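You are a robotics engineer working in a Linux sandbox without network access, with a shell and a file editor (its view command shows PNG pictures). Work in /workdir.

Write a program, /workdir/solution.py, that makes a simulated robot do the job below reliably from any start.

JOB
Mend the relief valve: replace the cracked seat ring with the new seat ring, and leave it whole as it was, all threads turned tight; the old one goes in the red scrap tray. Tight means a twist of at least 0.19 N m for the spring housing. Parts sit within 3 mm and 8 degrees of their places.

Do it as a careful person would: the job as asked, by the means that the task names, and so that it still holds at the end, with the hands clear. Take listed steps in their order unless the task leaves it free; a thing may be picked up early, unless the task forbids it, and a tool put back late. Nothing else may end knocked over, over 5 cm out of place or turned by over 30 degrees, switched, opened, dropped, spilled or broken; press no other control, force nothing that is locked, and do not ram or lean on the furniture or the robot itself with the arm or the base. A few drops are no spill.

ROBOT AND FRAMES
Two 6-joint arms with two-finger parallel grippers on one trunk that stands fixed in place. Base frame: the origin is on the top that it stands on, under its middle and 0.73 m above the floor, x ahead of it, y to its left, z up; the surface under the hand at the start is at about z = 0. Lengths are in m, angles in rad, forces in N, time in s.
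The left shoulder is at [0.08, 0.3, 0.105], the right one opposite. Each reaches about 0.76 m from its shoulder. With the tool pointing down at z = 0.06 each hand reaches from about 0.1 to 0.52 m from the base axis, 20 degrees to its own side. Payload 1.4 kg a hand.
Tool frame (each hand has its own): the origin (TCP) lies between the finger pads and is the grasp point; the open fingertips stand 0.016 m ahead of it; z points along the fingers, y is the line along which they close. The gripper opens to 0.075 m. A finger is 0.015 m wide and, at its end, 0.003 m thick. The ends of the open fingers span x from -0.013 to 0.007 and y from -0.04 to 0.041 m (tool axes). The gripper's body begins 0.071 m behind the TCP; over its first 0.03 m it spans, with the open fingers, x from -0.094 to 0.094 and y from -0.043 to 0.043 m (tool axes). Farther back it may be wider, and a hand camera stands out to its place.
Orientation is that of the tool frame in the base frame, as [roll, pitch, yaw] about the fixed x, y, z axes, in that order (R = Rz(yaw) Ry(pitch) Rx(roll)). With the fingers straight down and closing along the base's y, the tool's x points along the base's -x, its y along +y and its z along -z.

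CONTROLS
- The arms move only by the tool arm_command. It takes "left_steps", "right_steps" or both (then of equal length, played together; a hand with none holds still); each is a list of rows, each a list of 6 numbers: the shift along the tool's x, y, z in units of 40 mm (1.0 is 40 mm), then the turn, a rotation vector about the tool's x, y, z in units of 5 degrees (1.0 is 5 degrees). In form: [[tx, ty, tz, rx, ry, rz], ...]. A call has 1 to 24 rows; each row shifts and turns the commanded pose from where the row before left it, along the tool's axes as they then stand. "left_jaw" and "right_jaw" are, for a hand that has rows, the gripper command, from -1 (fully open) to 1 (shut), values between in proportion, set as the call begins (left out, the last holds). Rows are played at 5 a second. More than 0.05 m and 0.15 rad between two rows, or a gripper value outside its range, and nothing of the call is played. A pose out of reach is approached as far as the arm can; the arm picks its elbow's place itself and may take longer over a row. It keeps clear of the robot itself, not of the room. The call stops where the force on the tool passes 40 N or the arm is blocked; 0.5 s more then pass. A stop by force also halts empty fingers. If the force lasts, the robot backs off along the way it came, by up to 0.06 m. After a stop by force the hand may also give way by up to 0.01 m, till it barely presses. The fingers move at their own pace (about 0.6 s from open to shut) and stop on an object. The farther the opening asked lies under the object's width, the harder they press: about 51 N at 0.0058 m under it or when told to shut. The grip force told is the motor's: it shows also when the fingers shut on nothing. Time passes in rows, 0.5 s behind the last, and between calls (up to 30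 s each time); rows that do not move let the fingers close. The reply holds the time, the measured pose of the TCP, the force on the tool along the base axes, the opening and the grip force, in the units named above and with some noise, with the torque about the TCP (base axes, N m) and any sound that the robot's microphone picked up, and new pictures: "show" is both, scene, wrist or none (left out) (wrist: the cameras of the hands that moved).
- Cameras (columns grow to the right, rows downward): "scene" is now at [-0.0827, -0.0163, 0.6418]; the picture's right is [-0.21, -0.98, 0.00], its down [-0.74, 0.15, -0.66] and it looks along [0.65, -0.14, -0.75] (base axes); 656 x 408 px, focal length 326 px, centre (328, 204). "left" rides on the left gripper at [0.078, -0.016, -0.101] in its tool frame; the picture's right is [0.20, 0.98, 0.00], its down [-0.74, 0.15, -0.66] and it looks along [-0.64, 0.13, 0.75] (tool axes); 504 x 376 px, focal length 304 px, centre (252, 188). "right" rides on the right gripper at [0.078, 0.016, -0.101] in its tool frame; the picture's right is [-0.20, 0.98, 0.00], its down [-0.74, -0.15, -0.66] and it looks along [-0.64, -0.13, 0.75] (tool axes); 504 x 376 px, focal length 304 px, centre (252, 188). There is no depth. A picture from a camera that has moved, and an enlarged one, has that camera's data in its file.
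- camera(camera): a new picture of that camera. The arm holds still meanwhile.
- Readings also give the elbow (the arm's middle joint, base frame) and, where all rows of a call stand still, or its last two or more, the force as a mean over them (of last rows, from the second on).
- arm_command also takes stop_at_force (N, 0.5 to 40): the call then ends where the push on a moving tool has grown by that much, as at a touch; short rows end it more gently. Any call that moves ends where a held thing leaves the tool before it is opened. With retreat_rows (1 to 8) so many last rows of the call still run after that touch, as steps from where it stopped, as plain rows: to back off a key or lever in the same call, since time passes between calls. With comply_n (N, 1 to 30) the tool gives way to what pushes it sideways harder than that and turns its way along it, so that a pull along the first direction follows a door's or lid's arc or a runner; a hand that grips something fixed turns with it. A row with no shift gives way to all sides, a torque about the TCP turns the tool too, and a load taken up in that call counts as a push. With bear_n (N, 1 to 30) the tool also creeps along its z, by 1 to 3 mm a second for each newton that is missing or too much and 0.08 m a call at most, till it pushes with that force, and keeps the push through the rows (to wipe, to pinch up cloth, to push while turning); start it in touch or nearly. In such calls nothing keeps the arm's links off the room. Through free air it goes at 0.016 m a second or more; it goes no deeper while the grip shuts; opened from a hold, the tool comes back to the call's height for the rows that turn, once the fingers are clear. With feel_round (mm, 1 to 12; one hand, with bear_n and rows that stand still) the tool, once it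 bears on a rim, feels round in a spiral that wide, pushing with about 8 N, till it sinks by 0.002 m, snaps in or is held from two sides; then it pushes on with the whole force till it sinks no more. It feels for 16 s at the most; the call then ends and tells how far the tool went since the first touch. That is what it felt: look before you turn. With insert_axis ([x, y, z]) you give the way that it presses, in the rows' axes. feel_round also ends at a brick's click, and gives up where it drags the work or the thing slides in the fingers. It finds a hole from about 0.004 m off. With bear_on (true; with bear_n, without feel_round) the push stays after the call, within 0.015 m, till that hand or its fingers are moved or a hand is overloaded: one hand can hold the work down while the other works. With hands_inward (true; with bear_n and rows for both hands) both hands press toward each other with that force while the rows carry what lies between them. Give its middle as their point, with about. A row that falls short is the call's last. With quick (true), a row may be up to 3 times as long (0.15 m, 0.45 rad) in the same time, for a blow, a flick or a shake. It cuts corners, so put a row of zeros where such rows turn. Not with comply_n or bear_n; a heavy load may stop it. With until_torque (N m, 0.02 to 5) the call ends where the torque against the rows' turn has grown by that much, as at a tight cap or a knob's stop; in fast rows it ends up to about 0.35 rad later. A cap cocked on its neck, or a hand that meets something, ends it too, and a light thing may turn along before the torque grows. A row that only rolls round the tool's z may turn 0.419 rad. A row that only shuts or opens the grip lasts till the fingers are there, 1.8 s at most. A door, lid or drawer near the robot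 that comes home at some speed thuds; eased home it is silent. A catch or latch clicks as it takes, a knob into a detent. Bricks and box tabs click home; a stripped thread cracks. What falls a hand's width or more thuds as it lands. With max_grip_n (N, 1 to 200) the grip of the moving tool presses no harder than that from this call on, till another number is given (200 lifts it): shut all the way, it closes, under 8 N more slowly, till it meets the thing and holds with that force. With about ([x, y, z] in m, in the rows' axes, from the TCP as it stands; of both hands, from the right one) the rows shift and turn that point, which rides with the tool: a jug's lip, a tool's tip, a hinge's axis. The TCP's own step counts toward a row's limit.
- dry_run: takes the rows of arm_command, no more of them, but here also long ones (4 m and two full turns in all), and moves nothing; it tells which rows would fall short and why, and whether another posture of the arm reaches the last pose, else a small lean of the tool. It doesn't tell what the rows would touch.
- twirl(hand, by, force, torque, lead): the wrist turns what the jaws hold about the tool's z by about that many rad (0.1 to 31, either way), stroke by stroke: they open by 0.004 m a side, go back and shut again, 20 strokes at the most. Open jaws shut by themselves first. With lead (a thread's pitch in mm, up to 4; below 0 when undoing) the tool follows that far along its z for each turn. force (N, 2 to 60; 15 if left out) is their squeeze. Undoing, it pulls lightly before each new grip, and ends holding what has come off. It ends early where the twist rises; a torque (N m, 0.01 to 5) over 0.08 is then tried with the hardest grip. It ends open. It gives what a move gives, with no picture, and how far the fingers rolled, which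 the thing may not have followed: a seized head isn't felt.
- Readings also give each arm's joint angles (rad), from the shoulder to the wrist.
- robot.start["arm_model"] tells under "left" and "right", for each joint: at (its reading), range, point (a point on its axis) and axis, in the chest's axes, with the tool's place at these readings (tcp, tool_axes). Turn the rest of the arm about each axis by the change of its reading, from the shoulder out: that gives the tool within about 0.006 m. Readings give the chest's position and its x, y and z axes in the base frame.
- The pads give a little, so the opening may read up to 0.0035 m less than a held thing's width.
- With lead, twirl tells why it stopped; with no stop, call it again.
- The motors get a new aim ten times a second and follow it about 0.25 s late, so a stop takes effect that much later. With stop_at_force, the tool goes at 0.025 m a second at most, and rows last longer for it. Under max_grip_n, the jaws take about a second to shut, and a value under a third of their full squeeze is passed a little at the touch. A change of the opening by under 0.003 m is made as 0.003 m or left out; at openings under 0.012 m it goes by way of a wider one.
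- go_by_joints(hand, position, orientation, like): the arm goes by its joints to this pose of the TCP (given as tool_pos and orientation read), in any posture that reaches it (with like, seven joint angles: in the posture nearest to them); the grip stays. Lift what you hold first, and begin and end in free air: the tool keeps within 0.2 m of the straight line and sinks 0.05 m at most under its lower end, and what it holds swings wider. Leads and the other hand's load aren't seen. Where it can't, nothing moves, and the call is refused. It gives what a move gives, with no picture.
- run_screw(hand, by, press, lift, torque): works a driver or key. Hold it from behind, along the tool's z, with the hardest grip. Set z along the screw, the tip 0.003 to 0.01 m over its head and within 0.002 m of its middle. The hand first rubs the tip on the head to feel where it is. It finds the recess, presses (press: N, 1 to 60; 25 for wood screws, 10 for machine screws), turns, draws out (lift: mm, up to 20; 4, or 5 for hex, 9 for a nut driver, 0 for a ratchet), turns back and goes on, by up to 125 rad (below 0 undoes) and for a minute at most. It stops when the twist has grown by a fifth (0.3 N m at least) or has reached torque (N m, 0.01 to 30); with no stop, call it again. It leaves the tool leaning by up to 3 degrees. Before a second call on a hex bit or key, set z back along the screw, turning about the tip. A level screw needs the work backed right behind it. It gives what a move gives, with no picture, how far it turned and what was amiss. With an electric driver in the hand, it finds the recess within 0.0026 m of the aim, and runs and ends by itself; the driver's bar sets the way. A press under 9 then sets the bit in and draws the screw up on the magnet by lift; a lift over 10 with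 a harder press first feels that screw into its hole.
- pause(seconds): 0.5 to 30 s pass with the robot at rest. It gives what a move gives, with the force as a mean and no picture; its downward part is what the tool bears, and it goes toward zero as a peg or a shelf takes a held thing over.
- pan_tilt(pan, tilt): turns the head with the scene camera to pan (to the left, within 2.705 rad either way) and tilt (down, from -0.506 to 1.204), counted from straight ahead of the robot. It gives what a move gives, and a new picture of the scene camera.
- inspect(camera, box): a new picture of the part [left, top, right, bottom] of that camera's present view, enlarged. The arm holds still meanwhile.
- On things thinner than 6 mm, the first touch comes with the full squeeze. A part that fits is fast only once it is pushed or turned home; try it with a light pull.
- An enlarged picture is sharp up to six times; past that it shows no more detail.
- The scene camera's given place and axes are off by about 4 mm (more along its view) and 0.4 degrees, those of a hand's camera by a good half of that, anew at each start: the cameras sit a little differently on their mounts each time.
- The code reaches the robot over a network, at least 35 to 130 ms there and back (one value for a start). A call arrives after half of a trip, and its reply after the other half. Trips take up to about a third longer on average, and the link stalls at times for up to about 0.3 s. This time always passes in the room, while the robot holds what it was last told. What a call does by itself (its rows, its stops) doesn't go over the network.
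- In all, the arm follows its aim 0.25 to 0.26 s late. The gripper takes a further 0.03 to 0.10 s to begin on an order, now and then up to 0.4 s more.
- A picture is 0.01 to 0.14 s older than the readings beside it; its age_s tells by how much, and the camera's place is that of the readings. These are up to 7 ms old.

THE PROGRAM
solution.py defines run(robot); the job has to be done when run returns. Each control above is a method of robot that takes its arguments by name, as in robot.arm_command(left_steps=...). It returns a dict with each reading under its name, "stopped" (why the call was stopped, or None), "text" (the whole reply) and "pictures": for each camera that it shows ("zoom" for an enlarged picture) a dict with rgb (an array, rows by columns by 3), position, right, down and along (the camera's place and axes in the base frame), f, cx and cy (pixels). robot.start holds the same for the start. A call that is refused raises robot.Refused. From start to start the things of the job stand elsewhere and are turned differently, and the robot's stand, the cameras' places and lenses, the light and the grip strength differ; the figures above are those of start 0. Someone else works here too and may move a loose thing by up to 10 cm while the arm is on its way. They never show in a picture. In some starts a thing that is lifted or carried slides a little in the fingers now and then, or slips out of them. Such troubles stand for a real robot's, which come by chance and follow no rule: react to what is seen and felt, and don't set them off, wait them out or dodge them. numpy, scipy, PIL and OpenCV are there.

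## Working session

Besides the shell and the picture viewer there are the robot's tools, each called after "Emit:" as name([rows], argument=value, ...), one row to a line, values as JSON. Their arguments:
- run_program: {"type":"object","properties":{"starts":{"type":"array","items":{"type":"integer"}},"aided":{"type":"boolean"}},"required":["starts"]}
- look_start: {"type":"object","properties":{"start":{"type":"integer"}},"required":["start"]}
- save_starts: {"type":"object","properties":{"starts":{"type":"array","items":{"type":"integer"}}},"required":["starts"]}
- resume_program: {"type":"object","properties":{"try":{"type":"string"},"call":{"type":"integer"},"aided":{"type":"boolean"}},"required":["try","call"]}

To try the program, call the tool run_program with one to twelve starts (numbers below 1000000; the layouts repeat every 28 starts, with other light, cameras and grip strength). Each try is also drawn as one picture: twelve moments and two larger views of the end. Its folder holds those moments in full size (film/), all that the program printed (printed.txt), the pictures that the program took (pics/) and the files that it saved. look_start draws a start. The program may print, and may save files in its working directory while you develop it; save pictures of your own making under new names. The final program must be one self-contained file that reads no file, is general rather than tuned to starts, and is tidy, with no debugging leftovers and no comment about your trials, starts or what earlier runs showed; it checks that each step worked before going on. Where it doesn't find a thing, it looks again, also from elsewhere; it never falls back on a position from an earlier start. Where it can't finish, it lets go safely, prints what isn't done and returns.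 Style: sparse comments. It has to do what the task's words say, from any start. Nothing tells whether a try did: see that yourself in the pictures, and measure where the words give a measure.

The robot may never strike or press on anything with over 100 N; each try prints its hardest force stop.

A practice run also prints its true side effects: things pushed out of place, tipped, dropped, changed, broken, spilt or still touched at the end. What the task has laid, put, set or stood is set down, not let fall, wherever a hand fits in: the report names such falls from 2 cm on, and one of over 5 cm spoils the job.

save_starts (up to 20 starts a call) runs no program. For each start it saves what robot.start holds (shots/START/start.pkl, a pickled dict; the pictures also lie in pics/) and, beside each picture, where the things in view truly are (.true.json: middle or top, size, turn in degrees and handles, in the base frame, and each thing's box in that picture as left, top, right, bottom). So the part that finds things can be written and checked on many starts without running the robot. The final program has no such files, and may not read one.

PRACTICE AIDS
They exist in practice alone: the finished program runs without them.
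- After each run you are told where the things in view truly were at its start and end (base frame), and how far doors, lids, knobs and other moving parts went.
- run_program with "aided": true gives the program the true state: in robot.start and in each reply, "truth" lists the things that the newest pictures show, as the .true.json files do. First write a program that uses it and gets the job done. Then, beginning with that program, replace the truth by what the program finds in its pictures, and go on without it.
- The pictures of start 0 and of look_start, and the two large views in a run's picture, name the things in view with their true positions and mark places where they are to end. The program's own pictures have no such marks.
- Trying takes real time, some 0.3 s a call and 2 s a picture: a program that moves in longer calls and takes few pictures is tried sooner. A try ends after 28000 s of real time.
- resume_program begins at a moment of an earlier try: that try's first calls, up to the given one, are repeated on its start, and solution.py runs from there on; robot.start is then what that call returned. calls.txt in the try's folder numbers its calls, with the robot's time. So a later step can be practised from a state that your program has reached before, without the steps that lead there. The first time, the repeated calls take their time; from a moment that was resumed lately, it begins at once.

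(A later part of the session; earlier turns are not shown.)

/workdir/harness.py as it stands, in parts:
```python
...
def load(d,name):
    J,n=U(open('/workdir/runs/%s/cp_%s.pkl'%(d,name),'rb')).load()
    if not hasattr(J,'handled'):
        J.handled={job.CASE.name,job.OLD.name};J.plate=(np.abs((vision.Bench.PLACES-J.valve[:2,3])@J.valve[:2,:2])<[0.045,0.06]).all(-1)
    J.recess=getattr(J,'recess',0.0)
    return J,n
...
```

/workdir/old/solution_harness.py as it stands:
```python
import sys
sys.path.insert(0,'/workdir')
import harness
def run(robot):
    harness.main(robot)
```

```bash
cd /workdir; cat harness.py; cat solution_harness.py; cat ev.sh; cat build.py; ls runs | tail -30
```

```text
import sys,pickle,os,time,json,traceback,builtins
import numpy as np,cv2
import motion,vision,job
from vd import draw
np.set_printoptions(precision=2,suppress=True,linewidth=170)
class Proxy:
    def __init__(s,robot,start=None):
        s._r=robot;s.n=0;s.start=start or robot.start;s.Refused=robot.Refused;s.t=0;s.truth={}
    def __getattr__(s,k):
        f=getattr(s._r,k)
        def g(**kw):
            r=f(**kw);s.n+=1;s.t=r.get('time',s.t);s.last=r
            for t in r.get('truth',[]) or []: s.truth[t['name']]=t
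            if r.get('stopped'): log('  STOP',k,r['stopped'])
            for l in r['text'].split('\n'):
                if 'sound' in l.lower() or 'heard' in l.lower(): log('  SOUND',l[:200])
                elif k in ('arm_command','go_by_joints') and not l.startswith(('left_','right_','chest','head','time','left joints','right joints','stopped in')) and l.strip(): log('  NOTE',l[:200])
            return r
        return g
R=None;LOG=None;MOT=[]
def log(*a):
    LOG.write('[%d %.0f] '%(R.n,R.t)+' '.join(str(x) for x in a)+'\n');LOG.flush()
def instrument():
    fit0=vision.fit;cnt=[0]
    def fit(view,shape,pose,spread,blockers=()):
        out=fit0(view,shape,pose,spread,blockers)
        who=sys._getframe(1).f_code.co_name
        if who=='<genexpr>':
            who=sys._getframe(3).f_code.co_name
            if out[1]<0.6: return out
        if who=='sight': who=sys._getframe(2).f_code.co_name+'.s'
        d=motion.twist(pose,out[0])*1e3;cnt[0]+=1
        log('  fit%03d'%cnt[0],who,'sup %.2f'%out[1],d.round(1))
        try: cv2.imwrite('ov/%03d.jpg'%cnt[0],draw(view,[(shape,out[0],blockers)],2,'%d %s %.2f'%(cnt[0],who,out[1])))
        except Exception as e: log('draw',e)
        pickle.dump(([(view.pose,view.f,view.centre)],pose,spread,out[0],R.n),open('ov/%03d.pkl'%cnt[0],'wb'))
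        return out
    vision.fit=job.fit=fit
    play0=motion.Arm.play
    def play(s,rows,jaw=None,**o):
        q0=s.q.copy()
        ok=play0(s,rows,jaw,**o)
        r=s.reply;h=s.name;f=sys._getframe(1);kind=f.f_code.co_name
        if kind=='send': f=sys._getframe(2);kind=f.f_code.co_name
        qa=s.q.copy()
        for _ in range(4):
            T,Jm=s.chain(qa);qa=qa+np.linalg.solve(Jm,motion.twist(T,s.aim))
        MOT.append(dict(h=h,n=R.n,q0=q0,aims=[qa],q=s.q.copy(),free=(None if kind=='jaws' else kind=='follow'),op=s.opening,grip=r[h+'_grip_force'],F=r[h+'_ft_force'],M=r[h+'_moment'],pose=s.pose,want=f.f_locals.get('q',s.q) if kind=='follow' else s.q))
        return ok
    motion.Arm.play=play
    job.print=log;vision.print=log
def droppers(plan):
    """plan: list of [step, part name, rise]; lets the part fall once when the hand has risen that far"""
    play0=motion.Arm.play;low={}
    def play(s,rows,jaw=None,**o):
        d=next((d for d in plan if s.part and d[0]==STEP[0] and d[1]==s.part.name),None)
        if not s.part: low.pop(s.name,None)
        if d is None or jaw is not None: return play0(s,rows,jaw,**o)
        z0=low.setdefault(s.name,s.pose[2,3]);T=s.pose
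        for i,r in enumerate(rows):
            T=T@motion.frame(np.array(r[:3])*0.04,motion.rot(np.radians(5)*np.array(r[3:])))
            if (d[2](np.linalg.norm(T[:2,3]-JJ[0].valve[:2,3]),T[2,3]-z0) if callable(d[2]) else T[2,3]-z0>d[2]):
                if not play0(s,rows[:i+1],None,**o): return False
                plan.remove(d);log('DROP',d[:2],'at',s.carried[:3,3]*1e3)
                play0(s,[[0.]*6]*(3 if len(d)<4 else 1),s.opening+0.005);play0(s,[[0.]*6]*3,0)
                s.reply['stopped']='the held thing left the tool';s.aim=s.chain(s.q)[0];s.adrift=True
                return False
        return play0(s,rows,jaw,**o)
    motion.Arm.play=play
STEP=[''];JJ=[]
def snap(J,name): J.turn_head(*J.gaze);cv2.imwrite(name+'.jpg',J.scene(vision.around(J.valve,0.16,0,0.08)).rgb[:,:,::-1].astype(np.uint8))
def seed(robot): return np.random.default_rng(int(np.asarray(robot.start['pictures']['scene']['rgb'],np.int64).sum()))
class OldPart(tuple):
    def __new__(c,*a): return tuple.__new__(c,a)
    name=property(lambda s:s[0])
class U(pickle.Unpickler):
    def find_class(s,m,n): return OldPart if n=='Part' else super().find_class(m,n)
def load(d,name):
    J,n=U(open('/workdir/runs/%s/cp_%s.pkl'%(d,name),'rb')).load()
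    if not hasattr(J,'handled'):
        J.handled={job.CASE.name,job.OLD.name};J.plate=(np.abs((vision.Bench.PLACES-J.valve[:2,3])@J.valve[:2,:2])<[0.045,0.06]).all(-1)
    J.recess=getattr(J,'recess',0.0)
    return J,n
def save(J,name):
    for o in (J,*J.hands): o.robot=None
    pickle.dump((J,R.n),open('cp_%s.pkl'%name,'wb'))
    for o in (J,*J.hands): o.robot=R
def main(robot,resume=None,until=None,extra=None,resync=False,drops=None,tolerate=()):
    global R,LOG
    os.makedirs('ov',exist_ok=True);LOG=open('log.txt','w');R=Proxy(robot);instrument()
    if drops: droppers(drops)
    steps=[f.__name__ for f,_ in job.STEPS]
    if resume:
        d,name=resume;J,R.n=load(d,name)
        P={p.name:p for p in (job.CASE,job.POPPET,job.OLD,job.NEW)};J.fitted=[P[p.name] for p in J.fitted]
        for h in J.hands: h.part=h.part and P[h.part.name];h.adrift=getattr(h,'adrift',False)
        for o in (J,*J.hands): o.robot=R
        steps=steps[steps.index(name)+1:] if name in steps else []
        if resync:
            for h in J.hands: h.read(robot.start);h.aim=h.chain(h.q)[0] if h.name in resync else h.aim
    else: J=job.Repair(R)
    JJ.append(J)
    try:
        for st in steps:
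            if until=='': break
            log('==',st);STEP[0]=st
            try: getattr(J,st)()
            except motion.Trouble as err:
                if st not in tolerate: raise
                log('TOLERATED',err);print(st,err);snap(J,st)
                if J.main.part: J.release(J.main,0)
                J.stand_by(J.main)
            save(J,st)
            if st==until: break
        if extra: extra(J,R,log)
    except Exception as err:
        log(traceback.format_exc());print(traceback.format_exc().strip().split('\n')[-1])
        if isinstance(err,(motion.Trouble,robot.Refused)) and STEP[0]!='prepare':
            save(J,'failed');log('== give_up');J.give_up()
            snap(J,'end')
    for h in J.hands: log(h.name,'offsets',h.offsets*1e3,'shift',h.shift*1e3)
    log('end');pickle.dump(MOT,open('mot.pkl','wb'))
import sys; sys.path.insert(0,'/workdir')
import harness
def run(robot): harness.main(robot)
for d in runs/$1_start*; do echo "-- $d"; grep "NOTE\|SOUND\|STOP\|DROP\|righting\|Trouble:\|slipped\|Error\| end\|does not\|lies beside" $d/log.txt | grep -v "torque grew\|raise " | sed 's/; the commanded.*//' | cut -c1-170 | awk '{k=$3$4$5$6} k!=p{print} {p=k}'; done
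import re,sys
out=[]
for f in ('motion.py','vision.py','job.py'):
    s=open(f).read()
    s=re.sub(r'^from (motion|vision) import \*\n+','',s,flags=re.M)
    s=''.join(l for l in s.splitlines(True) if not l.rstrip().endswith('#D'))
    out.append(s.strip('\n'))
open(sys.argv[1] if len(sys.argv)>1 else 'final.py','w').write('\n\n\n'.join(out)+'\n')
070_start24
070_start27
070_start3020
070_start3021
070_start3022
070_start3023
070_start3024
070_start3025
070_start3026
070_start3027
070_start3028
070_start314
071_start3500
071_start3501
071_start3502
071_start3503
071_start3504
071_start3505
071_start3506
071_start3507
072_start3504
073_start0
074_start3500
074_start3501
074_start3502
074_start3503
074_start3504
074_start3505
074_start3506
074_start3507
```

```bash
cd /workdir; sh ev.sh 074; sed -n 1,400p runs/074_start3507/log.txt | cut -c1-170 | awk 'NR>=30' | head -150; ls runs/074_start3507 runs/074_start3507/film
```

```text
-- runs/074_start3500
[92 207] DROP ['remove_housing', 'spring housing'] at [212.13   7.82 163.9 ]
[93 209]   SOUND heard: thud
[95 213] the spring housing slipped out of the fingers
[110 227] righting -1.6 right lean [-0.14  0.44 -0.89] to [[0.   0.   1.  ]
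[138 254]   NOTE right hand out of reach, approached as far as the arm can: row 2 (row 2: joint 4 at its end (1 is at the shoulder); short by 0.005 m and 0.035 rad)
motion.Trouble: the right arm cannot reach where it has to go
[156 278] end
-- runs/074_start3501
[98 211] DROP ['remove_housing', 'spring housing'] at [371.33  96.5  162.85]
[99 212]   SOUND heard: thud
[101 217] the spring housing slipped out of the fingers
[116 230] righting 0.3 left lean [ 0.55  0.28 -0.79] to [[0.   0.   1.  ]
[433 677] end
-- runs/074_start3502
[87 207] DROP ['remove_housing', 'spring housing'] at [221.74  40.12 162.21]
[88 208]   SOUND heard: thud
[90 213] the spring housing slipped out of the fingers
[105 227] righting 1.2 left lean [-0.36 -0.1  -0.93] to [[ 0.98 -0.21  0.  ]
[156 279] righting 1.2 right lean [-0.45  0.09 -0.89] to [[ 0.    0.    1.  ]
[469 713] end
-- runs/074_start3503
[98 210] DROP ['remove_housing', 'spring housing'] at [381.95  82.22 165.26]
[99 212]   SOUND heard: thud
[101 216] the spring housing slipped out of the fingers
    hand, goal, way = self.plan_righting(fallen(part), pose)
  File "/workdir/job.py", line 465, in plan_righting
motion.Trouble: the spring housing lies where no hand can take it
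[124 237] end
-- runs/074_start3504
[83 209] DROP ['remove_housing', 'spring housing'] at [256.46  44.59 162.85]
[84 210]   SOUND heard: thud
[86 215] the spring housing slipped out of the fingers
[166 307]   STOP arm_command stopped in row 6 (right hand): the held thing left the tool
[413 656] end
-- runs/074_start3505
[94 214] DROP ['remove_housing', 'spring housing'] at [211.35  -6.62 165.11]
[95 216]   NOTE right hand out of reach, approached as far as the arm can: row 1 (row 1: the arm can't take that pose from this posture; short by 0.0 m and 0.052 rad)
[95 216]   SOUND heard: thud
[97 220] the spring housing slipped out of the fingers
[112 234] righting 0.3 right lean [ 0.29  0.53 -0.8 ] to [[ 0.    0.    1.  ]
[404 655] end
-- runs/074_start3506
[96 209] DROP ['remove_housing', 'spring housing'] at [359.82  62.7  164.84]
[97 211]   SOUND heard: thud
[99 215] the spring housing slipped out of the fingers
[114 228] righting 1.2 left lean [ 0.58  0.18 -0.79] to [[0.   0.   1.  ]
[437 683] end
-- runs/074_start3507
[100 217] DROP ['remove_housing', 'spring housing'] at [266.31  92.19 162.22]
[101 218]   SOUND heard: thud
[103 222] the spring housing slipped out of the fingers
[118 236] righting 1.2 left lean [-0.02  0.02 -1.  ] to [[ 0.3   0.95  0.  ]
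[208 326]   SOUND heard: thud
motion.Trouble: the poppet and spring cannot be found
[271 402] end
[92 208] held [31.   -0.1  70.74] axis [-0.43 -0.   -0.91] op 44.8
[94 210]   fit012 see_held sup 0.85 [-0.  -0.2  0.1 -1.3  2.6 -0. ]
[94 210] held [31.09 -0.12 70.81] axis [-0.43 -0.   -0.9 ] op 44.8
[94 210] lift risen 13.4 slid [ 0.09 -0.02  0.07  0.17  2.58 -0.71] op 44.8
[98 214]   fit013 see_held sup 0.85 [-0.2 -0.1  0.2 -1.2 -1.  -0. ]
[98 214] held [31.04 -0.1  70.71] axis [-0.43 -0.   -0.9 ] op 44.8
[98 214] choose [0.18 0.04 0.  ] swing 0.00 lean 0.44 merit 3.0
[98 214] choose [0.41 0.06 0.  ] swing 0.60 lean 0.44 merit 1.6
[98 214] choose [0.2 0.  0. ] swing 0.00 lean 0.44 merit 3.0
[98 214] choose [0.16 0.   0.  ] swing 0.00 lean 0.44 merit 3.0
[98 214] choose [0.14 0.04 0.  ] swing -0.20 lean 0.44 merit 3.0
[98 214] choose [ 0.17 -0.04  0.  ] swing 0.00 lean 0.44 merit 3.0
[100 217] DROP ['remove_housing', 'spring housing'] at [266.31  92.19 162.22]
[101 218]   SOUND heard: thud
[103 222] the spring housing slipped out of the fingers
[112 231]   fit014 find sup 0.17 [-4.9  8.2 -0.6  0.   0.   0. ]
[113 231]   fit015 find sup 0.06 [-3.4  4.3  0.1  0.   0.   0. ]
[114 231]   fit016 find sup 0.01 [-3.2  2.7 -0.   0.   0.   0. ]
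[115 231]   fit017 find sup 0.06 [ 1.3 -5.  -0.1  0.   0.   0. ]
[116 231]   fit018 find sup 0.82 [ 25.6  13.9  -5.8  17.1 -14.9 686.7]
[116 231]   fit019 find sup 0.90 [ -0.6   7.3  -1.1  20.5  15.9 171.2]
[116 231]   fit020 find sup 0.78 [ -14.8  -10.3   -4.5  -30.3  -27.  -387.1]
[118 236] righting 1.2 left lean [-0.02  0.02 -1.  ] to [[ 0.3   0.95  0.  ]
 [ 0.15 -0.04  0.02]]
[121 242]   fit021 close_in sup 0.88 [ -3.7  -1.3   1.5   5.8   4.9 -13.1]
[123 244]   fit022 close_in sup 0.87 [-0.6 -0.5  0.4 -3.4 -2.7 -2.9]
[125 245]   fit023 close_in sup 0.85 [-0.6 -0.4  0.  -2.6 -2.1 -0.3]
[128 248]   fit024 see_held sup 0.83 [-0.1 -0.  -0.2  0.4  0.2  2.9]
[128 248] held [-76.18  -0.19  -0.65] axis [ 1.   -0.    0.01] op 44.0
[130 250]   fit025 see_held sup 0.83 [ 0.  -0.1 -0.   0.2  0.1  0.3]
[130 250] held [-76.1   -0.17  -0.66] axis [ 1.   -0.    0.01] op 44.0
[130 250] lift risen 12.3 slid [ 0.08  0.02 -0.02 -1.7   0.79  0.22] op 44.0
[132 251]   fit026 see_held sup 0.80 [-0.  -0.4  0.  -1.  -0.9  0.7]
[132 251] held [-76.2   -0.14  -0.6 ] axis [ 1.   -0.    0.01] op 44.0
[134 252]   fit027 see_held sup 0.84 [ 0.4 -0.2 -0.1  0.7  0.4  1. ]
[134 252] held [-76.15  -0.18  -0.6 ] axis [ 1. -0.  0.] op 44.0
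[136 254]   fit028 see_held sup 0.86 [ 0.2 -0.2  0.2 -1.3 -0.6 -0.5]
[136 254] held [-76.17  -0.2   -0.63] axis [ 1.   -0.    0.01] op 44.0
[138 255]   fit029 see_held sup 0.86 [ 0.3 -0.2 -0.1 -1.  -0.3  2.4]
[138 255] held [-76.2   -0.14  -0.55] axis [ 1.   -0.    0.01] op 44.0
[140 256]   fit030 see_held sup 0.82 [ 0.2 -0.4  0.4 -2.1 -0.4 -0.1]
[140 256] held [-76.18  -0.14  -0.62] axis [ 1.   -0.    0.01] op 44.0
[142 258]   fit031 see_held sup 0.85 [-0.  -0.4  0.1 -1.3 -0.1  1. ]
[142 258] held [-76.19  -0.11  -0.6 ] axis [ 1.   -0.    0.01] op 44.0
[144 259]   fit032 see_held sup 0.82 [-0.1 -0.5  0.1 -0.5  0.  -0.3]
[144 259] held [-76.19  -0.08  -0.58] axis [ 1.   -0.    0.01] op 44.0
[146 260]   fit033 see_held sup 0.81 [-0.  -0.7 -0.1 -2.5  0.5 -0.4]
[146 260] held [-76.18  -0.08  -0.63] axis [ 1.   -0.    0.01] op 44.0
[148 261]   fit034 see_held sup 0.82 [ 0.1 -0.4  0.1 -0.7  0.2 -1.8]
[148 261] held [-76.2   -0.15  -0.6 ] axis [ 1.   -0.    0.01] op 44.0
[150 263]   fit035 see_held sup 0.83 [ 0.2 -0.1  0.4 -2.6  0.8 -0.1]
[150 263] held [-76.2   -0.15  -0.62] axis [ 1.   -0.    0.01] op 44.0
[152 264]   fit036 see_held sup 0.81 [ 0.3 -0.3  0.1  1.1 -0.4  1.7]
[152 264] held [-76.17  -0.13  -0.57] axis [ 1. -0.  0.] op 44.0
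[162 277]   fit037 find sup 0.18 [-4.8  8.2 -0.7  0.   0.   0. ]
[163 277]   fit038 find sup 0.06 [-3.3  6.3  0.2  0.   0.   0. ]
[164 277]   fit039 find sup 0.02 [-1.1  0.4 -0.   0.   0.   0. ]
[165 277]   fit040 find sup 0.20 [-8.  -1.3 -0.4  0.   0.   0. ]
[166 277]   fit041 find sup 0.84 [  4.8   1.2   0.7  15.9  -5.5 217.2]
[166 277]   fit042 find sup 0.83 [ -18.3    7.4    0.3   18.1   -4.9 -305.4]
[168 282] righting 1.2 left lean [-0.19 -0.59 -0.79] to [[ 0.    0.    1.  ]
 [ 0.15 -0.03  0.  ]]
[171 290]   fit043 close_in sup 0.79 [-2.5 -0.3  2.8 -6.5  2.1 -3.1]
[173 292]   fit044 close_in sup 0.67 [-1.9 -1.1  0.4 -4.6  1.5 -3.2]
[175 293]   fit045 close_in sup 0.71 [-0.   0.7  0.2 -1.2  0.4  0.8]
[178 296]   fit046 see_held sup 0.59 [ 0.4  0.2 -0.6  2.6 -0.9  6.9]
[178 296]   fit047 see_held sup 0.61 [ 0.5  0.3  7.4  2.9 -1.   8.7]
[178 296] held [-59.29   0.21  46.42] axis [ 0.78 -0.01 -0.63] op 43.7
[180 298]   fit048 see_held sup 0.56 [ 0.1 -0.1 -1.3 12.  -3.8 -3.5]
[180 298]   fit049 see_held sup 0.64 [-0.3  0.   6.7 12.4 -3.8 -7.8]
[180 298] held [-58.11  -0.03  47.33] axis [ 0.77 -0.   -0.64] op 43.2
[180 298] lift risen 11.9 slid [ 1.17 -0.24  0.91  0.63 14.02  4.43] op 43.2
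[182 299]   fit050 see_held sup 0.57 [-0.  -0.5 -0.2 -1.1  0.4 -3. ]
[182 299]   fit051 see_held sup 0.55 [ 0.2 -0.3  7.9 -0.9  0.3  0.9]
[182 299] held [-58.4   -0.11  47.57] axis [ 0.77  0.   -0.64] op 43.2
[184 301]   fit052 see_held sup 0.60 [ 0.1  0.2  0.1  0.4 -0.9  4.7]
[184 301]   fit053 see_held sup 0.63 [-0.1  0.3  8.   1.6 -0.3  1.9]
[184 301] held [-58.18  -0.07  47.39] axis [ 0.77 -0.   -0.64] op 43.2
[186 303]   fit054 see_held sup 0.48 [-0.2 -0.4 -0.1  0.8  1.5 -2.6]
[186 303]   fit055 see_held sup 0.46 [ 1.5 -2.8 -2.4 63.2 26.9 -6.7]
[186 303] held [-58.18  -0.07  47.39] axis [ 0.77 -0.   -0.64] op 43.2
[188 304]   fit056 see_held sup 0.49 [ 0.6 -1.3 -0.6 -7.8 -6.6  0.2]
[188 304]   fit057 see_held sup 0.58 [ 1.  -0.5 -2.9 51.  46.7 -4.9]
[188 304] held [-58.18  -0.07  47.39] axis [ 0.77 -0.   -0.64] op 43.2
[190 306]   fit058 see_held sup 0.61 [-0.2 -0.1  0.1 -1.6  0.  -1.4]
[190 306]   fit059 see_held sup 0.63 [-0.2 -0.2  8.1 -2.3  0.5 -2.2]
[190 306] held [-58.11  -0.2   47.22] axis [ 0.77 -0.   -0.64] op 43.2
[192 308]   fit060 see_held sup 0.60 [-0.2  0.1 -0.2 -0.3  3.9 -0.8]
[192 308]   fit061 see_held sup 0.59 [-0.2  0.1  7.7 -0.3  3.9 -0.7]
[192 308] held [-58.02  -0.24  47.58] axis [ 0.77  0.   -0.64] op 43.2
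[194 309]   fit062 see_held sup 0.58 [-0.2  0.2 -0.1  2.1  0.   0.9]
[194 309]   fit063 see_held sup 0.51 [  2.2   0.7   2.1  -3.7 -31.8  -3.5]
[194 309] held [-58.19  -0.03  47.63] axis [ 0.77 -0.   -0.64] op 43.2
[196 311]   fit064 see_held sup 0.57 [-0.2  0.2  0.3  1.3  0.1  0.2]
[196 311]   fit065 see_held sup 0.51 [  0.8   0.9   2.1   5.  -31.8  -2.3]
[196 311] held [-58.15  -0.1   47.52] axis [ 0.77 -0.   -0.64] op 43.2
[198 313]   fit066 see_held sup 0.59 [-0.4  0.1  0.3  0.7  1.3 -0. ]
[198 313]   fit067 see_held sup 0.51 [ -0.6   0.2   2.   13.3 -28.3  -0.3]
[198 313] held [-58.15  -0.14  47.52] axis [ 0.77  0.   -0.64] op 43.2
[200 314]   fit068 see_held sup 0.59 [-0.4  0.2  0.   0.7  1.  -0. ]
[200 314]   fit069 see_held sup 0.35 [ -0.5   0.2  -1.9  32.2 -39.9  -0.2]
[200 314] held [-58.1   -0.18  47.56] axis [ 0.77  0.   -0.64] op 43.2
[202 315]   fit070 see_held sup 0.62 [-0.3  0.1  0.   1.9  1.6 -0. ]
[202 315]   fit071 see_held sup 0.34 [ -0.5   0.1  -2.6  35.1 -40.    0. ]
[202 315] held [-58.07  -0.14  47.48] axis [ 0.77 -0.   -0.64] op 43.2
[208 326]   SOUND heard: thud
[211 327]   fit072 find sup 0.73 [ 1.  -3.9  1.1  0.   0.   0. ]
[213 329] choose [ 0.15 -0.03  0.  ] swing -0.80 lean 0.45 merit 3.0
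[217 337]   fit073 close_in sup 0.95 [-2.5 -3.2  4.5  0.   0.   0. ]
[219 339]   fit074 close_in sup 0.94 [-1.1  0.2  0.2  0.   0.   0. ]
[221 340]   fit075 close_in sup 0.87 [-0.2 -0.2 -0.1  0.   0.   0. ]
[224 344]   fit076 see_held sup 0.86 [  0.3  -1.1   0.6 -14.7   4.7   0.1]
[224 344] held [32.06  0.52 72.33] axis [-0.42 -0.01 -0.91] op 44.8
[226 346]   fit077 see_held sup 0.85 [ 0.3 -0.7  0.1 -5.7  3.3  0. ]
[226 346] held [31.83  0.56 72.36] axis [-0.42 -0.01 -0.91] op 44.8
[226 346] lift risen 12.5 slid [-0.23  0.04  0.02 -0.46 -4.66  1.32] op 44.8
[226 346] choose [0.18 0.04 0.  ] swing 0.00 lean 0.43 merit 3.0
[226 346] choose [0.41 0.06 0.  ] swing 0.60 lean 0.43 merit 1.3
[226 346] choose [0.2 0.  0. ] swing 0.00 lean 0.43 merit 3.0
[226 346] choose [0.14 0.04 0.  ] swing -0.20 lean 0.43 merit 3.0
[226 346] choose [0.16 0.   0.  ] swing 0.00 lean 0.43 merit 3.0
[226 346] choose [ 0.17 -0.04  0.  ] swing 0.00 lean 0.43 merit 3.0
[230 352]   fit078 see_held sup 0.80 [ 0.2 -0.2 -0.1  0.7 -3.2  0. ]
[230 352] held [31.84  0.76 72.32] axis [-0.42 -0.01 -0.91] op 44.8
[236 359]   fit079 park_housing sup 0.80 [0.  1.6 3.1 0.  0.  0. ]
[238 364] == remove_poppet
[239 365] choose [0.33 0.18 0.07] swing 0.00 lean 0.60 merit 3.0
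[242 371]   fit080 see_seated.s sup 0.96 [-0.1  2.5  3.5  3.6 -2.3  2.2]
[242 371]   fit081 see_seated sup 0.18 [-2.4  0.2 -2.3 34.5 20.  -0.7]
[242 371] seated [-2.43  0.19 -2.33 34.55 20.01 -0.66] False
[246 376]   fit082 find sup 0.36 [8.4 1.1 0.4 0.  0.  0. ]
[249 379]   fit083 find sup 0.25 [9.2 4.1 0.1 0.  0.  0. ]
[252 381]   fit084 find sup 0.35 [14.2 -3.   0.4  0.   0.   0. ]
[260 392]   fit085 find sup 0.23 [12.2  3.4  0.7  0.   0.   0. ]
[263 394]   fit086 find sup 0.41 [13.6  6.2  0.8  0.   0.   0. ]
[263 394] Traceback (most recent call last):
  File "/workdir/harness.py", line 107, in main
    try: getattr(J,st)()
         ~~~~~~~~~~~~~^^
  File "/workdir/job.py", line 861, in remove_poppet
    self.transfer(self.helper, POPPET, self.hold_poppet)
    ~~~~~~~~~~~~~^^^^^^^^^^^^^^^^^^^^^^^^^^^^^^^^^^^^^^^
  File "/workdir/job.py", line 548, in transfer
    self.fetch(hand, part)
    ~~~~~~~~~~^^^^^^^^^^^^
  File "/workdir/job.py", line 518, in fetch
    if self.pick_up(hand, part, turn):
       ~~~~~~~~~~~~^^^^^^^^^^^^^^^^^^
  File "/workdir/job.py", line 414, in pick_up
    raise Trouble(f"the {part.name} cannot be found")
runs/074_start3507:
calls.txt
cp_failed.pkl
cp_prepare.pkl
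cp_remove_housing.pkl
end.jpg
film
film.png
log.txt
mot.pkl
ov
pics
printed.txt
solution.py

runs/074_start3507/film:
00_0s.png
01_10s.png
02_33s.png
03_82s.png
04_115s.png
05_149s.png
06_185s.png
07_231s.png
08_277s.png
09_348s.png
10_392s.png
11_402s.png
```

```bash
cd /workdir; sed -n 200,212p runs/074_start3507/calls.txt | cut -c1-250; ls runs/074_start3507/pics | sed -n 90,130p | tr '\n' ' '; python - <<'E'
import pickle,numpy as np,sys
sys.path.insert(0,'.')
np.set_printoptions(precision=3,suppress=True,linewidth=170)
M=pickle.load(open('runs/074_start3507/mot.pkl','rb'))
for m in M:
    if 198<=m['n']<=216: print(m['n'],m['h'],m['pose'][:3,3],'z',m['pose'][:3,2],'x',m['pose'][:3,0],'q',m['q'],m['F'])
E
cat runs/074_start3507/printed.txt | tail -30
```

```text
200 314.1 s inspect
201 315.3 s arm_command
202 315.3 s inspect
203 316.9 s arm_command
204 317.7 s arm_command
205 318.9 s arm_command
206 320.3 s arm_command
207 321.6 s arm_command
208 326.2 s arm_command
209 327.0 s arm_command
210 327.1 s camera
211 327.3 s inspect
212 328.2 s arm_command
190_zoom.png 191_zoom.json 191_zoom.png 192_zoom.json 192_zoom.png 193_zoom.json 193_zoom.png 194_zoom.json 194_zoom.png 196_scene.json 196_scene.png 199_zoom.json 199_zoom.png 201_zoom.json 201_zoom.png 203_zoom.json 203_zoom.png 206_zoom.json 206_zoom.png 209_zoom.json 209_zoom.png 211_zoom.json 211_zoom.png 213_zoom.json 213_zoom.png 215_zoom.json 215_zoom.png 217_zoom.json 217_zoom.png 219_zoom.json 219_zoom.png 221_zoom.json 221_zoom.png 223_zoom.json 223_zoom.png 225_zoom.json 225_zoom.png 227_zoom.json 227_zoom.png 230_zoom.json 230_zoom.png 199 left [ 0.149 -0.029  0.095] z [-0.539 -0.545 -0.642] x [-0.454 -0.454  0.767] q [0.812 0.171 2.144 0.757 0.673 1.595] [2.4, -2.1, -1.6]
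201 left [ 0.148 -0.03   0.084] z [-0.538 -0.546 -0.642] x [-0.454 -0.453  0.767] q [0.815 0.194 2.17  0.702 0.673 1.6  ] [-0.7, 1.0, 0.0]
203 left [ 0.149 -0.031  0.08 ] z [-0.551 -0.563 -0.616] x [-0.437 -0.434  0.788] q [0.809 0.216 2.184 0.667 0.64  1.595] [-0.3, 1.0, 3.6]
204 left [ 0.149 -0.031  0.081] z [-0.551 -0.563 -0.616] x [-0.437 -0.434  0.788] q [0.808 0.215 2.183 0.67  0.639 1.594] [0.1, -2.2, -0.3]
205 left [ 0.148 -0.031  0.081] z [-0.551 -0.563 -0.616] x [-0.437 -0.434  0.788] q [0.809 0.214 2.184 0.669 0.639 1.595] [-1.0, 0.5, 0.2]
206 left [ 0.173 -0.006  0.107] z [-0.559 -0.558 -0.613] x [-0.432 -0.436  0.79 ] q [0.686 0.213 2.07  0.956 0.643 1.389] [-1.3, -1.5, -2.5]
207 left [ 0.173 -0.006  0.166] z [-0.558 -0.559 -0.613] x [-0.435 -0.432  0.79 ] q [0.687 0.131 1.916 1.187 0.642 1.388] [-2.6, 1.7, -2.8]
208 left [0.321 0.444 0.168] z [ 0.377  0.212 -0.902] x [-0.784 -0.445 -0.433] q [-0.528 -0.123  1.788  0.995  1.539 -0.031] [4.8, 1.6, 3.6]
209 left [0.321 0.445 0.168] z [ 0.378  0.211 -0.902] x [-0.786 -0.442 -0.432] q [-0.531 -0.119  1.784  0.995  1.536 -0.037] [-4.0, -4.7, -3.7]
212 left [0.322 0.446 0.167] z [ 0.378  0.213 -0.901] x [-0.785 -0.442 -0.434] q [-0.531 -0.117  1.785  0.991  1.538 -0.038] [-0.1, -0.4, 1.4]
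215 left [ 0.17  -0.003  0.167] z [-0.219 -0.379 -0.899] x [ 0.448  0.779 -0.438] q [ 1.124  0.014  1.643  1.183  1.175 -0.94 ] [-0.5, 2.4, -2.0]
216 left [ 0.169 -0.002  0.141] z [-0.219 -0.367 -0.904] x [ 0.451  0.784 -0.427] q [ 1.126  0.01   1.747  1.094  1.182 -0.942] [1.7, -2.4, 2.4]
motion.Trouble: the poppet and spring cannot be found
```

View /workdir/runs/074_start3507/film.png

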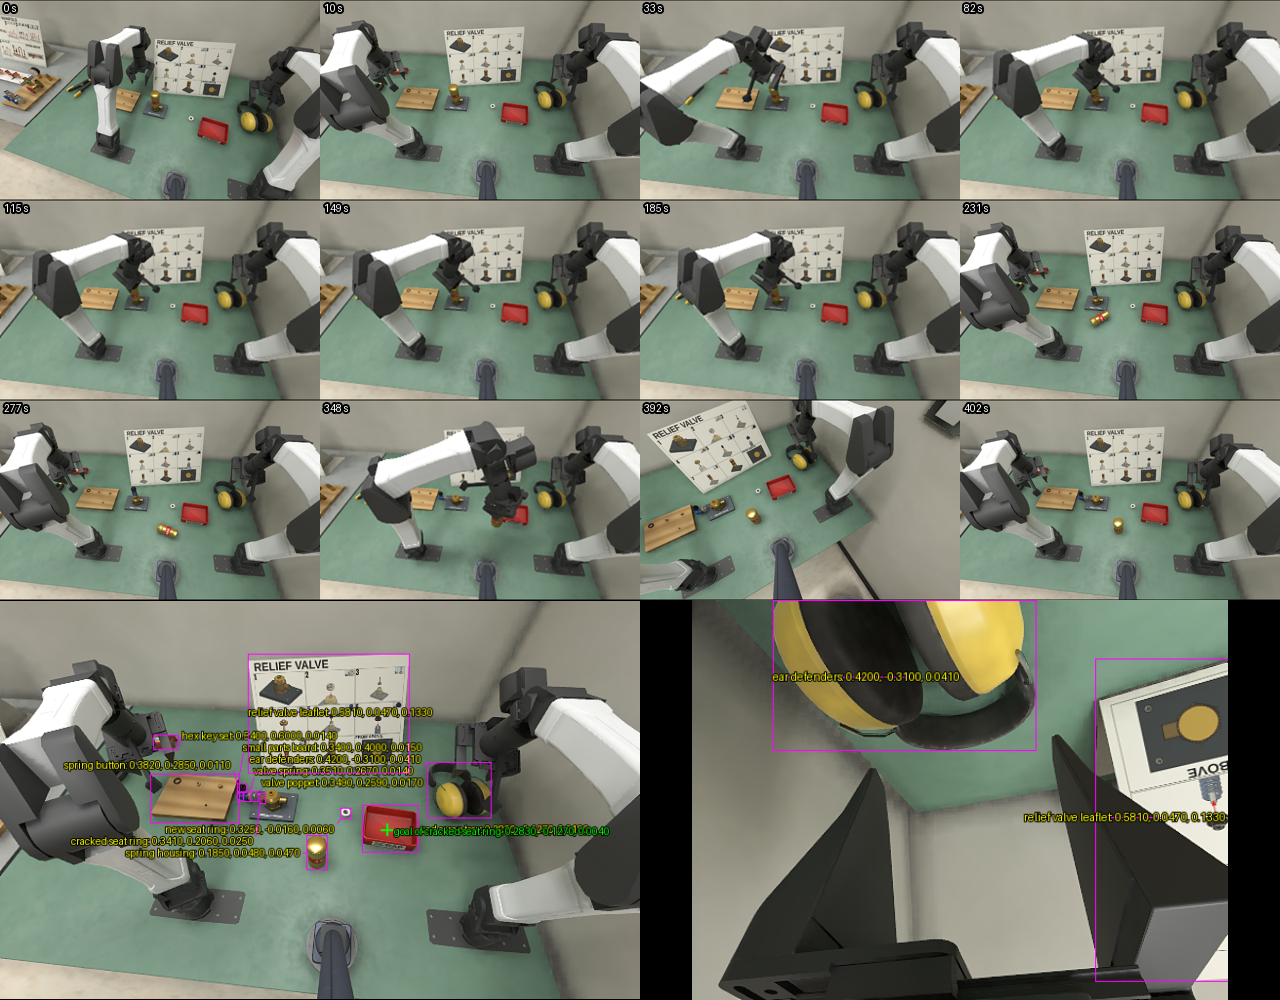

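```bash
cd /workdir; cat ed.py; cat t_right2.py; sed -n '/DROP/,$p' runs/074_start3500/log.txt | cut -c1-190 | head -70
```

```text
class Ed:
    def __init__(s,f='job.py'): s.f=f;s.s=open(f).read()
    def rep(s,a,b):
        assert s.s.count(a)==1,(s.s.count(a),a)
        s.s=s.s.replace(a,b)
    def between(s,a,b,new):
        i=s.s.index(a);j=s.s.index(b,i);s.s=s.s[:i]+new+s.s[j:]
    def __enter__(s): return s
    def __exit__(s,t,*a):
        if t is None: open(s.f,'w').write(s.s)
import harness,job,numpy as np,sys
from job import *
new=job.hand_spheres
def old(hand, T, opening):
    finger = np.array([[0, 1.5, 11, 4], [-3, 4, 0, 8], [-9, 8, -22, 16], [-12, 13, -50, 26]]) / 1000
    finger[:, 1] += opening / 2
    body = np.array([[0, 0, -105, 43], [-60, 0, -105, 36], [0, 0, -170, 45]]) / 1000
    spheres = np.vstack([finger * [1, -1, 1, 1], finger, body, [*hand.camera[:3, 3], 0.025]])
    return apply(T, spheres[:, :3]), spheres[:, 3]
last=[None]
job.print=lambda *a: last.__setitem__(0,a[1]) if a[0]=='righting' else None
d=sys.argv[1];J,_=harness.load(d,'prepare');J.fitted=[OLD,POPPET];g=np.random.default_rng(1);n=0;rows=[]
while n<14:
    c=np.r_[J.valve[:2,3]+g.uniform(0.09,0.22)*toward(g.uniform(1.2,5.1)),0]
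    cell=((c[:2]-Bench.CORNER)/Bench.CELL).astype(int)
    if J.gaps[0][0][cell[0],cell[1]]<0.04: continue
    n+=1;pose=tipped(CASE,c,g.uniform(0,6.28));res=[]
    for f in (new,):
        job.hand_spheres=f
        try: hand,goal,way=J.plan_righting(fallen(CASE),pose);res.append('%s%+.1f%s'%(hand.name[0],last[0],'U' if way[-1][2,2]>0.5 else 'L'))
        except Trouble: res.append('none')
    rows.append('/'.join(res))
print(d,' '.join(rows))
[92 207] DROP ['remove_housing', 'spring housing'] at [212.13   7.82 163.9 ]
[93 209]   SOUND heard: thud
[95 213] the spring housing slipped out of the fingers
[104 222]   fit017 find sup 0.14 [-2.6 11.2 -0.6  0.   0.   0. ]
[105 222]   fit018 find sup 0.14 [ 0.9  6.1 -0.3  0.   0.   0. ]
[106 222]   fit019 find sup 0.03 [-3.4 -1.2 -0.2  0.   0.   0. ]
[107 222]   fit020 find sup 0.21 [ 5.1 -1.6  0.   0.   0.   0. ]
[108 222]   fit021 find sup 0.96 [  2.5  -3.4  -2.4 -21.9  -5.  303.5]
[108 222]   fit022 find sup 0.96 [  25.4    2.8   -1.8  -18.7   -7.1 -218.6]
[110 227] righting -1.6 right lean [-0.14  0.44 -0.89] to [[0.   0.   1.  ]
 [0.16 0.05 0.  ]]
[113 234]   fit023 close_in sup 0.86 [-4.6 -0.9  1.6 -4.7 -1.5  6.7]
[115 235]   fit024 close_in sup 0.77 [ 0.3  0.5  0.5  4.7  1.5 -0.6]
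[117 237]   fit025 close_in sup 0.70 [ 0.1  0.5  0.3  2.1  0.7 -0.2]
[121 240]   fit026 see_held sup 0.66 [-0.9 -0.7 -0.2  1.9  0.5 -4.2]
[121 240]   fit027 see_held sup 0.66 [-0.9 -0.8  7.8  1.5  0.4 -3.5]
[121 240] held [-66.5    0.04  35.76] axis [ 0.88  0.   -0.48] op 43.7
[123 242]   fit028 see_held sup 0.67 [ -0.8  -0.5  -4.3 -56.6 -17.8  -0.3]
[123 242]   fit029 see_held sup 0.58 [ -0.3  -2.1   3.7 -68.9 -22.6  -9.2]
[123 242] held [-63.94  -0.04  39.59] axis [ 0.85  0.   -0.53] op 43.4
[123 242] lift risen 7.2 slid [ 2.56 -0.09  3.84  0.92 58.77  2.12] op 43.4
[125 244]   fit030 see_held sup 0.67 [-1.3 -0.3 -0.1 -3.  -0.9  1.6]
[125 244]   fit031 see_held sup 0.67 [-1.4 -0.3  7.9 -3.2 -1.   3.1]
[125 244] held [-63.89  -0.02  39.68] axis [ 0.85  0.   -0.53] op 43.4
[127 245]   fit032 see_held sup 0.67 [-1.2 -0.3  0.5 -0.   0.4  1.8]
[127 245]   fit033 see_held sup 0.67 [-1.3 -0.3  8.5 -0.3  0.5  2.8]
[127 245] held [-63.9   -0.02  39.66] axis [ 0.85  0.   -0.53] op 43.4
[129 246]   fit034 see_held sup 0.66 [-1.  -0.6 -0.  -0.9 -0.1  0.9]
[129 246]   fit035 see_held sup 0.66 [-1.1 -0.6  8.  -1.   0.4  2.1]
[129 246] held [-63.9   -0.03  39.68] axis [ 0.85  0.   -0.53] op 43.4
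[131 248]   fit036 see_held sup 0.63 [-0.9 -0.2 -0.2 -1.4  0.2  1.5]
[131 248]   fit037 see_held sup 0.63 [-1.  -0.2  7.8 -1.6  0.7  2.3]
[131 248] held [-63.94   0.01  39.73] axis [ 0.85  0.   -0.53] op 43.4
[133 249]   fit038 see_held sup 0.63 [-0.8 -0.4 -0.1 -2.2 -2.3  0. ]
[133 249]   fit039 see_held sup 0.63 [-0.9 -0.4  7.8 -2.6 -1.7  0.7]
[133 249] held [-63.79  -0.02  39.7 ] axis [ 0.85  0.   -0.53] op 43.4
[135 251]   fit040 see_held sup 0.60 [-1.1 -0.3 -0.2  0.5  1.3  0.2]
[135 251]   fit041 see_held sup 0.60 [-1.1 -0.3  7.7 -0.2  2.5  1.1]
[135 251] held [-63.96  -0.    39.74] axis [ 0.85  0.   -0.53] op 43.4
[137 252]   fit042 see_held sup 0.60 [-0.5 -0.7 -0.  -2.1 -2.2  0.3]
[137 252]   fit043 see_held sup 0.59 [-0.5 -0.7  7.9 -2.7 -2.   0.6]
[137 252] held [-63.79  -0.    39.7 ] axis [ 0.85  0.   -0.53] op 43.4
[138 254]   NOTE right hand out of reach, approached as far as the arm can: row 2 (row 2: joint 4 at its end (1 is at the shoulder); short by 0.005 m and 0.035 rad)
[139 254]   fit044 see_held sup 0.59 [-0.9 -0.7 -0.1 -0.2  0.1  0.1]
[139 254]   fit045 see_held sup 0.58 [-1.  -0.8  7.8 -1.6  1.4  0.6]
[139 254] held [-63.85  -0.01  39.67] axis [ 0.85  0.   -0.53] op 43.4
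[140 255]   NOTE right hand out of reach, approached as far as the arm can: row 1 (row 1: joint 4 at its end (1 is at the shoulder); short by 0.01 m and 0.105 rad)
[141 255]   fit046 see_held sup 0.58 [-0.7 -0.8  0.  -1.  -2.7 -0.1]
[141 255]   fit047 see_held sup 0.60 [-0.7 -0.9  8.  -2.  -2.6  0.1]
[141 255] held [-63.8   -0.01  39.68] axis [ 0.85  0.   -0.53] op 43.4
[141 255] Traceback (most recent call last):
  File "/workdir/harness.py", line 107, in main
    try: getattr(J,st)()
         ~~~~~~~~~~~~~^^
  File "/workdir/job.py", line 858, in remove_housing
    self.transfer(self.main, CASE, self.park_housing)
    ~~~~~~~~~~~~~^^^^^^^^^^^^^^^^^^^^^^^^^^^^^^^^^^^^
  File "/workdir/job.py", line 548, in transfer
    self.fetch(hand, part)
    ~~~~~~~~~~^^^^^^^^^^^^
  File "/workdir/job.py", line 518, in fetch
    if self.pick_up(hand, part, turn):
       ~~~~~~~~~~~~^^^^^^^^^^^^^^^^^^
  File "/workdir/job.py", line 418, in pick_up
    self.stand_up(part, pose)
    ~~~~~~~~~~~~~^^^^^^^^^^^^
  File "/workdir/job.py", line 476, in stand_up
    self.go(hand, self.laid(hand, raised(way[-1], gap)), step=0.008)
    ~~~~~~~^^^^^^^^^^^^^^^^^^^^^^^^^^^^^^^^^^^^^^^^^^^^^^^^^^^^^^^^^
  File "/workdir/job.py", line 301, in go
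```

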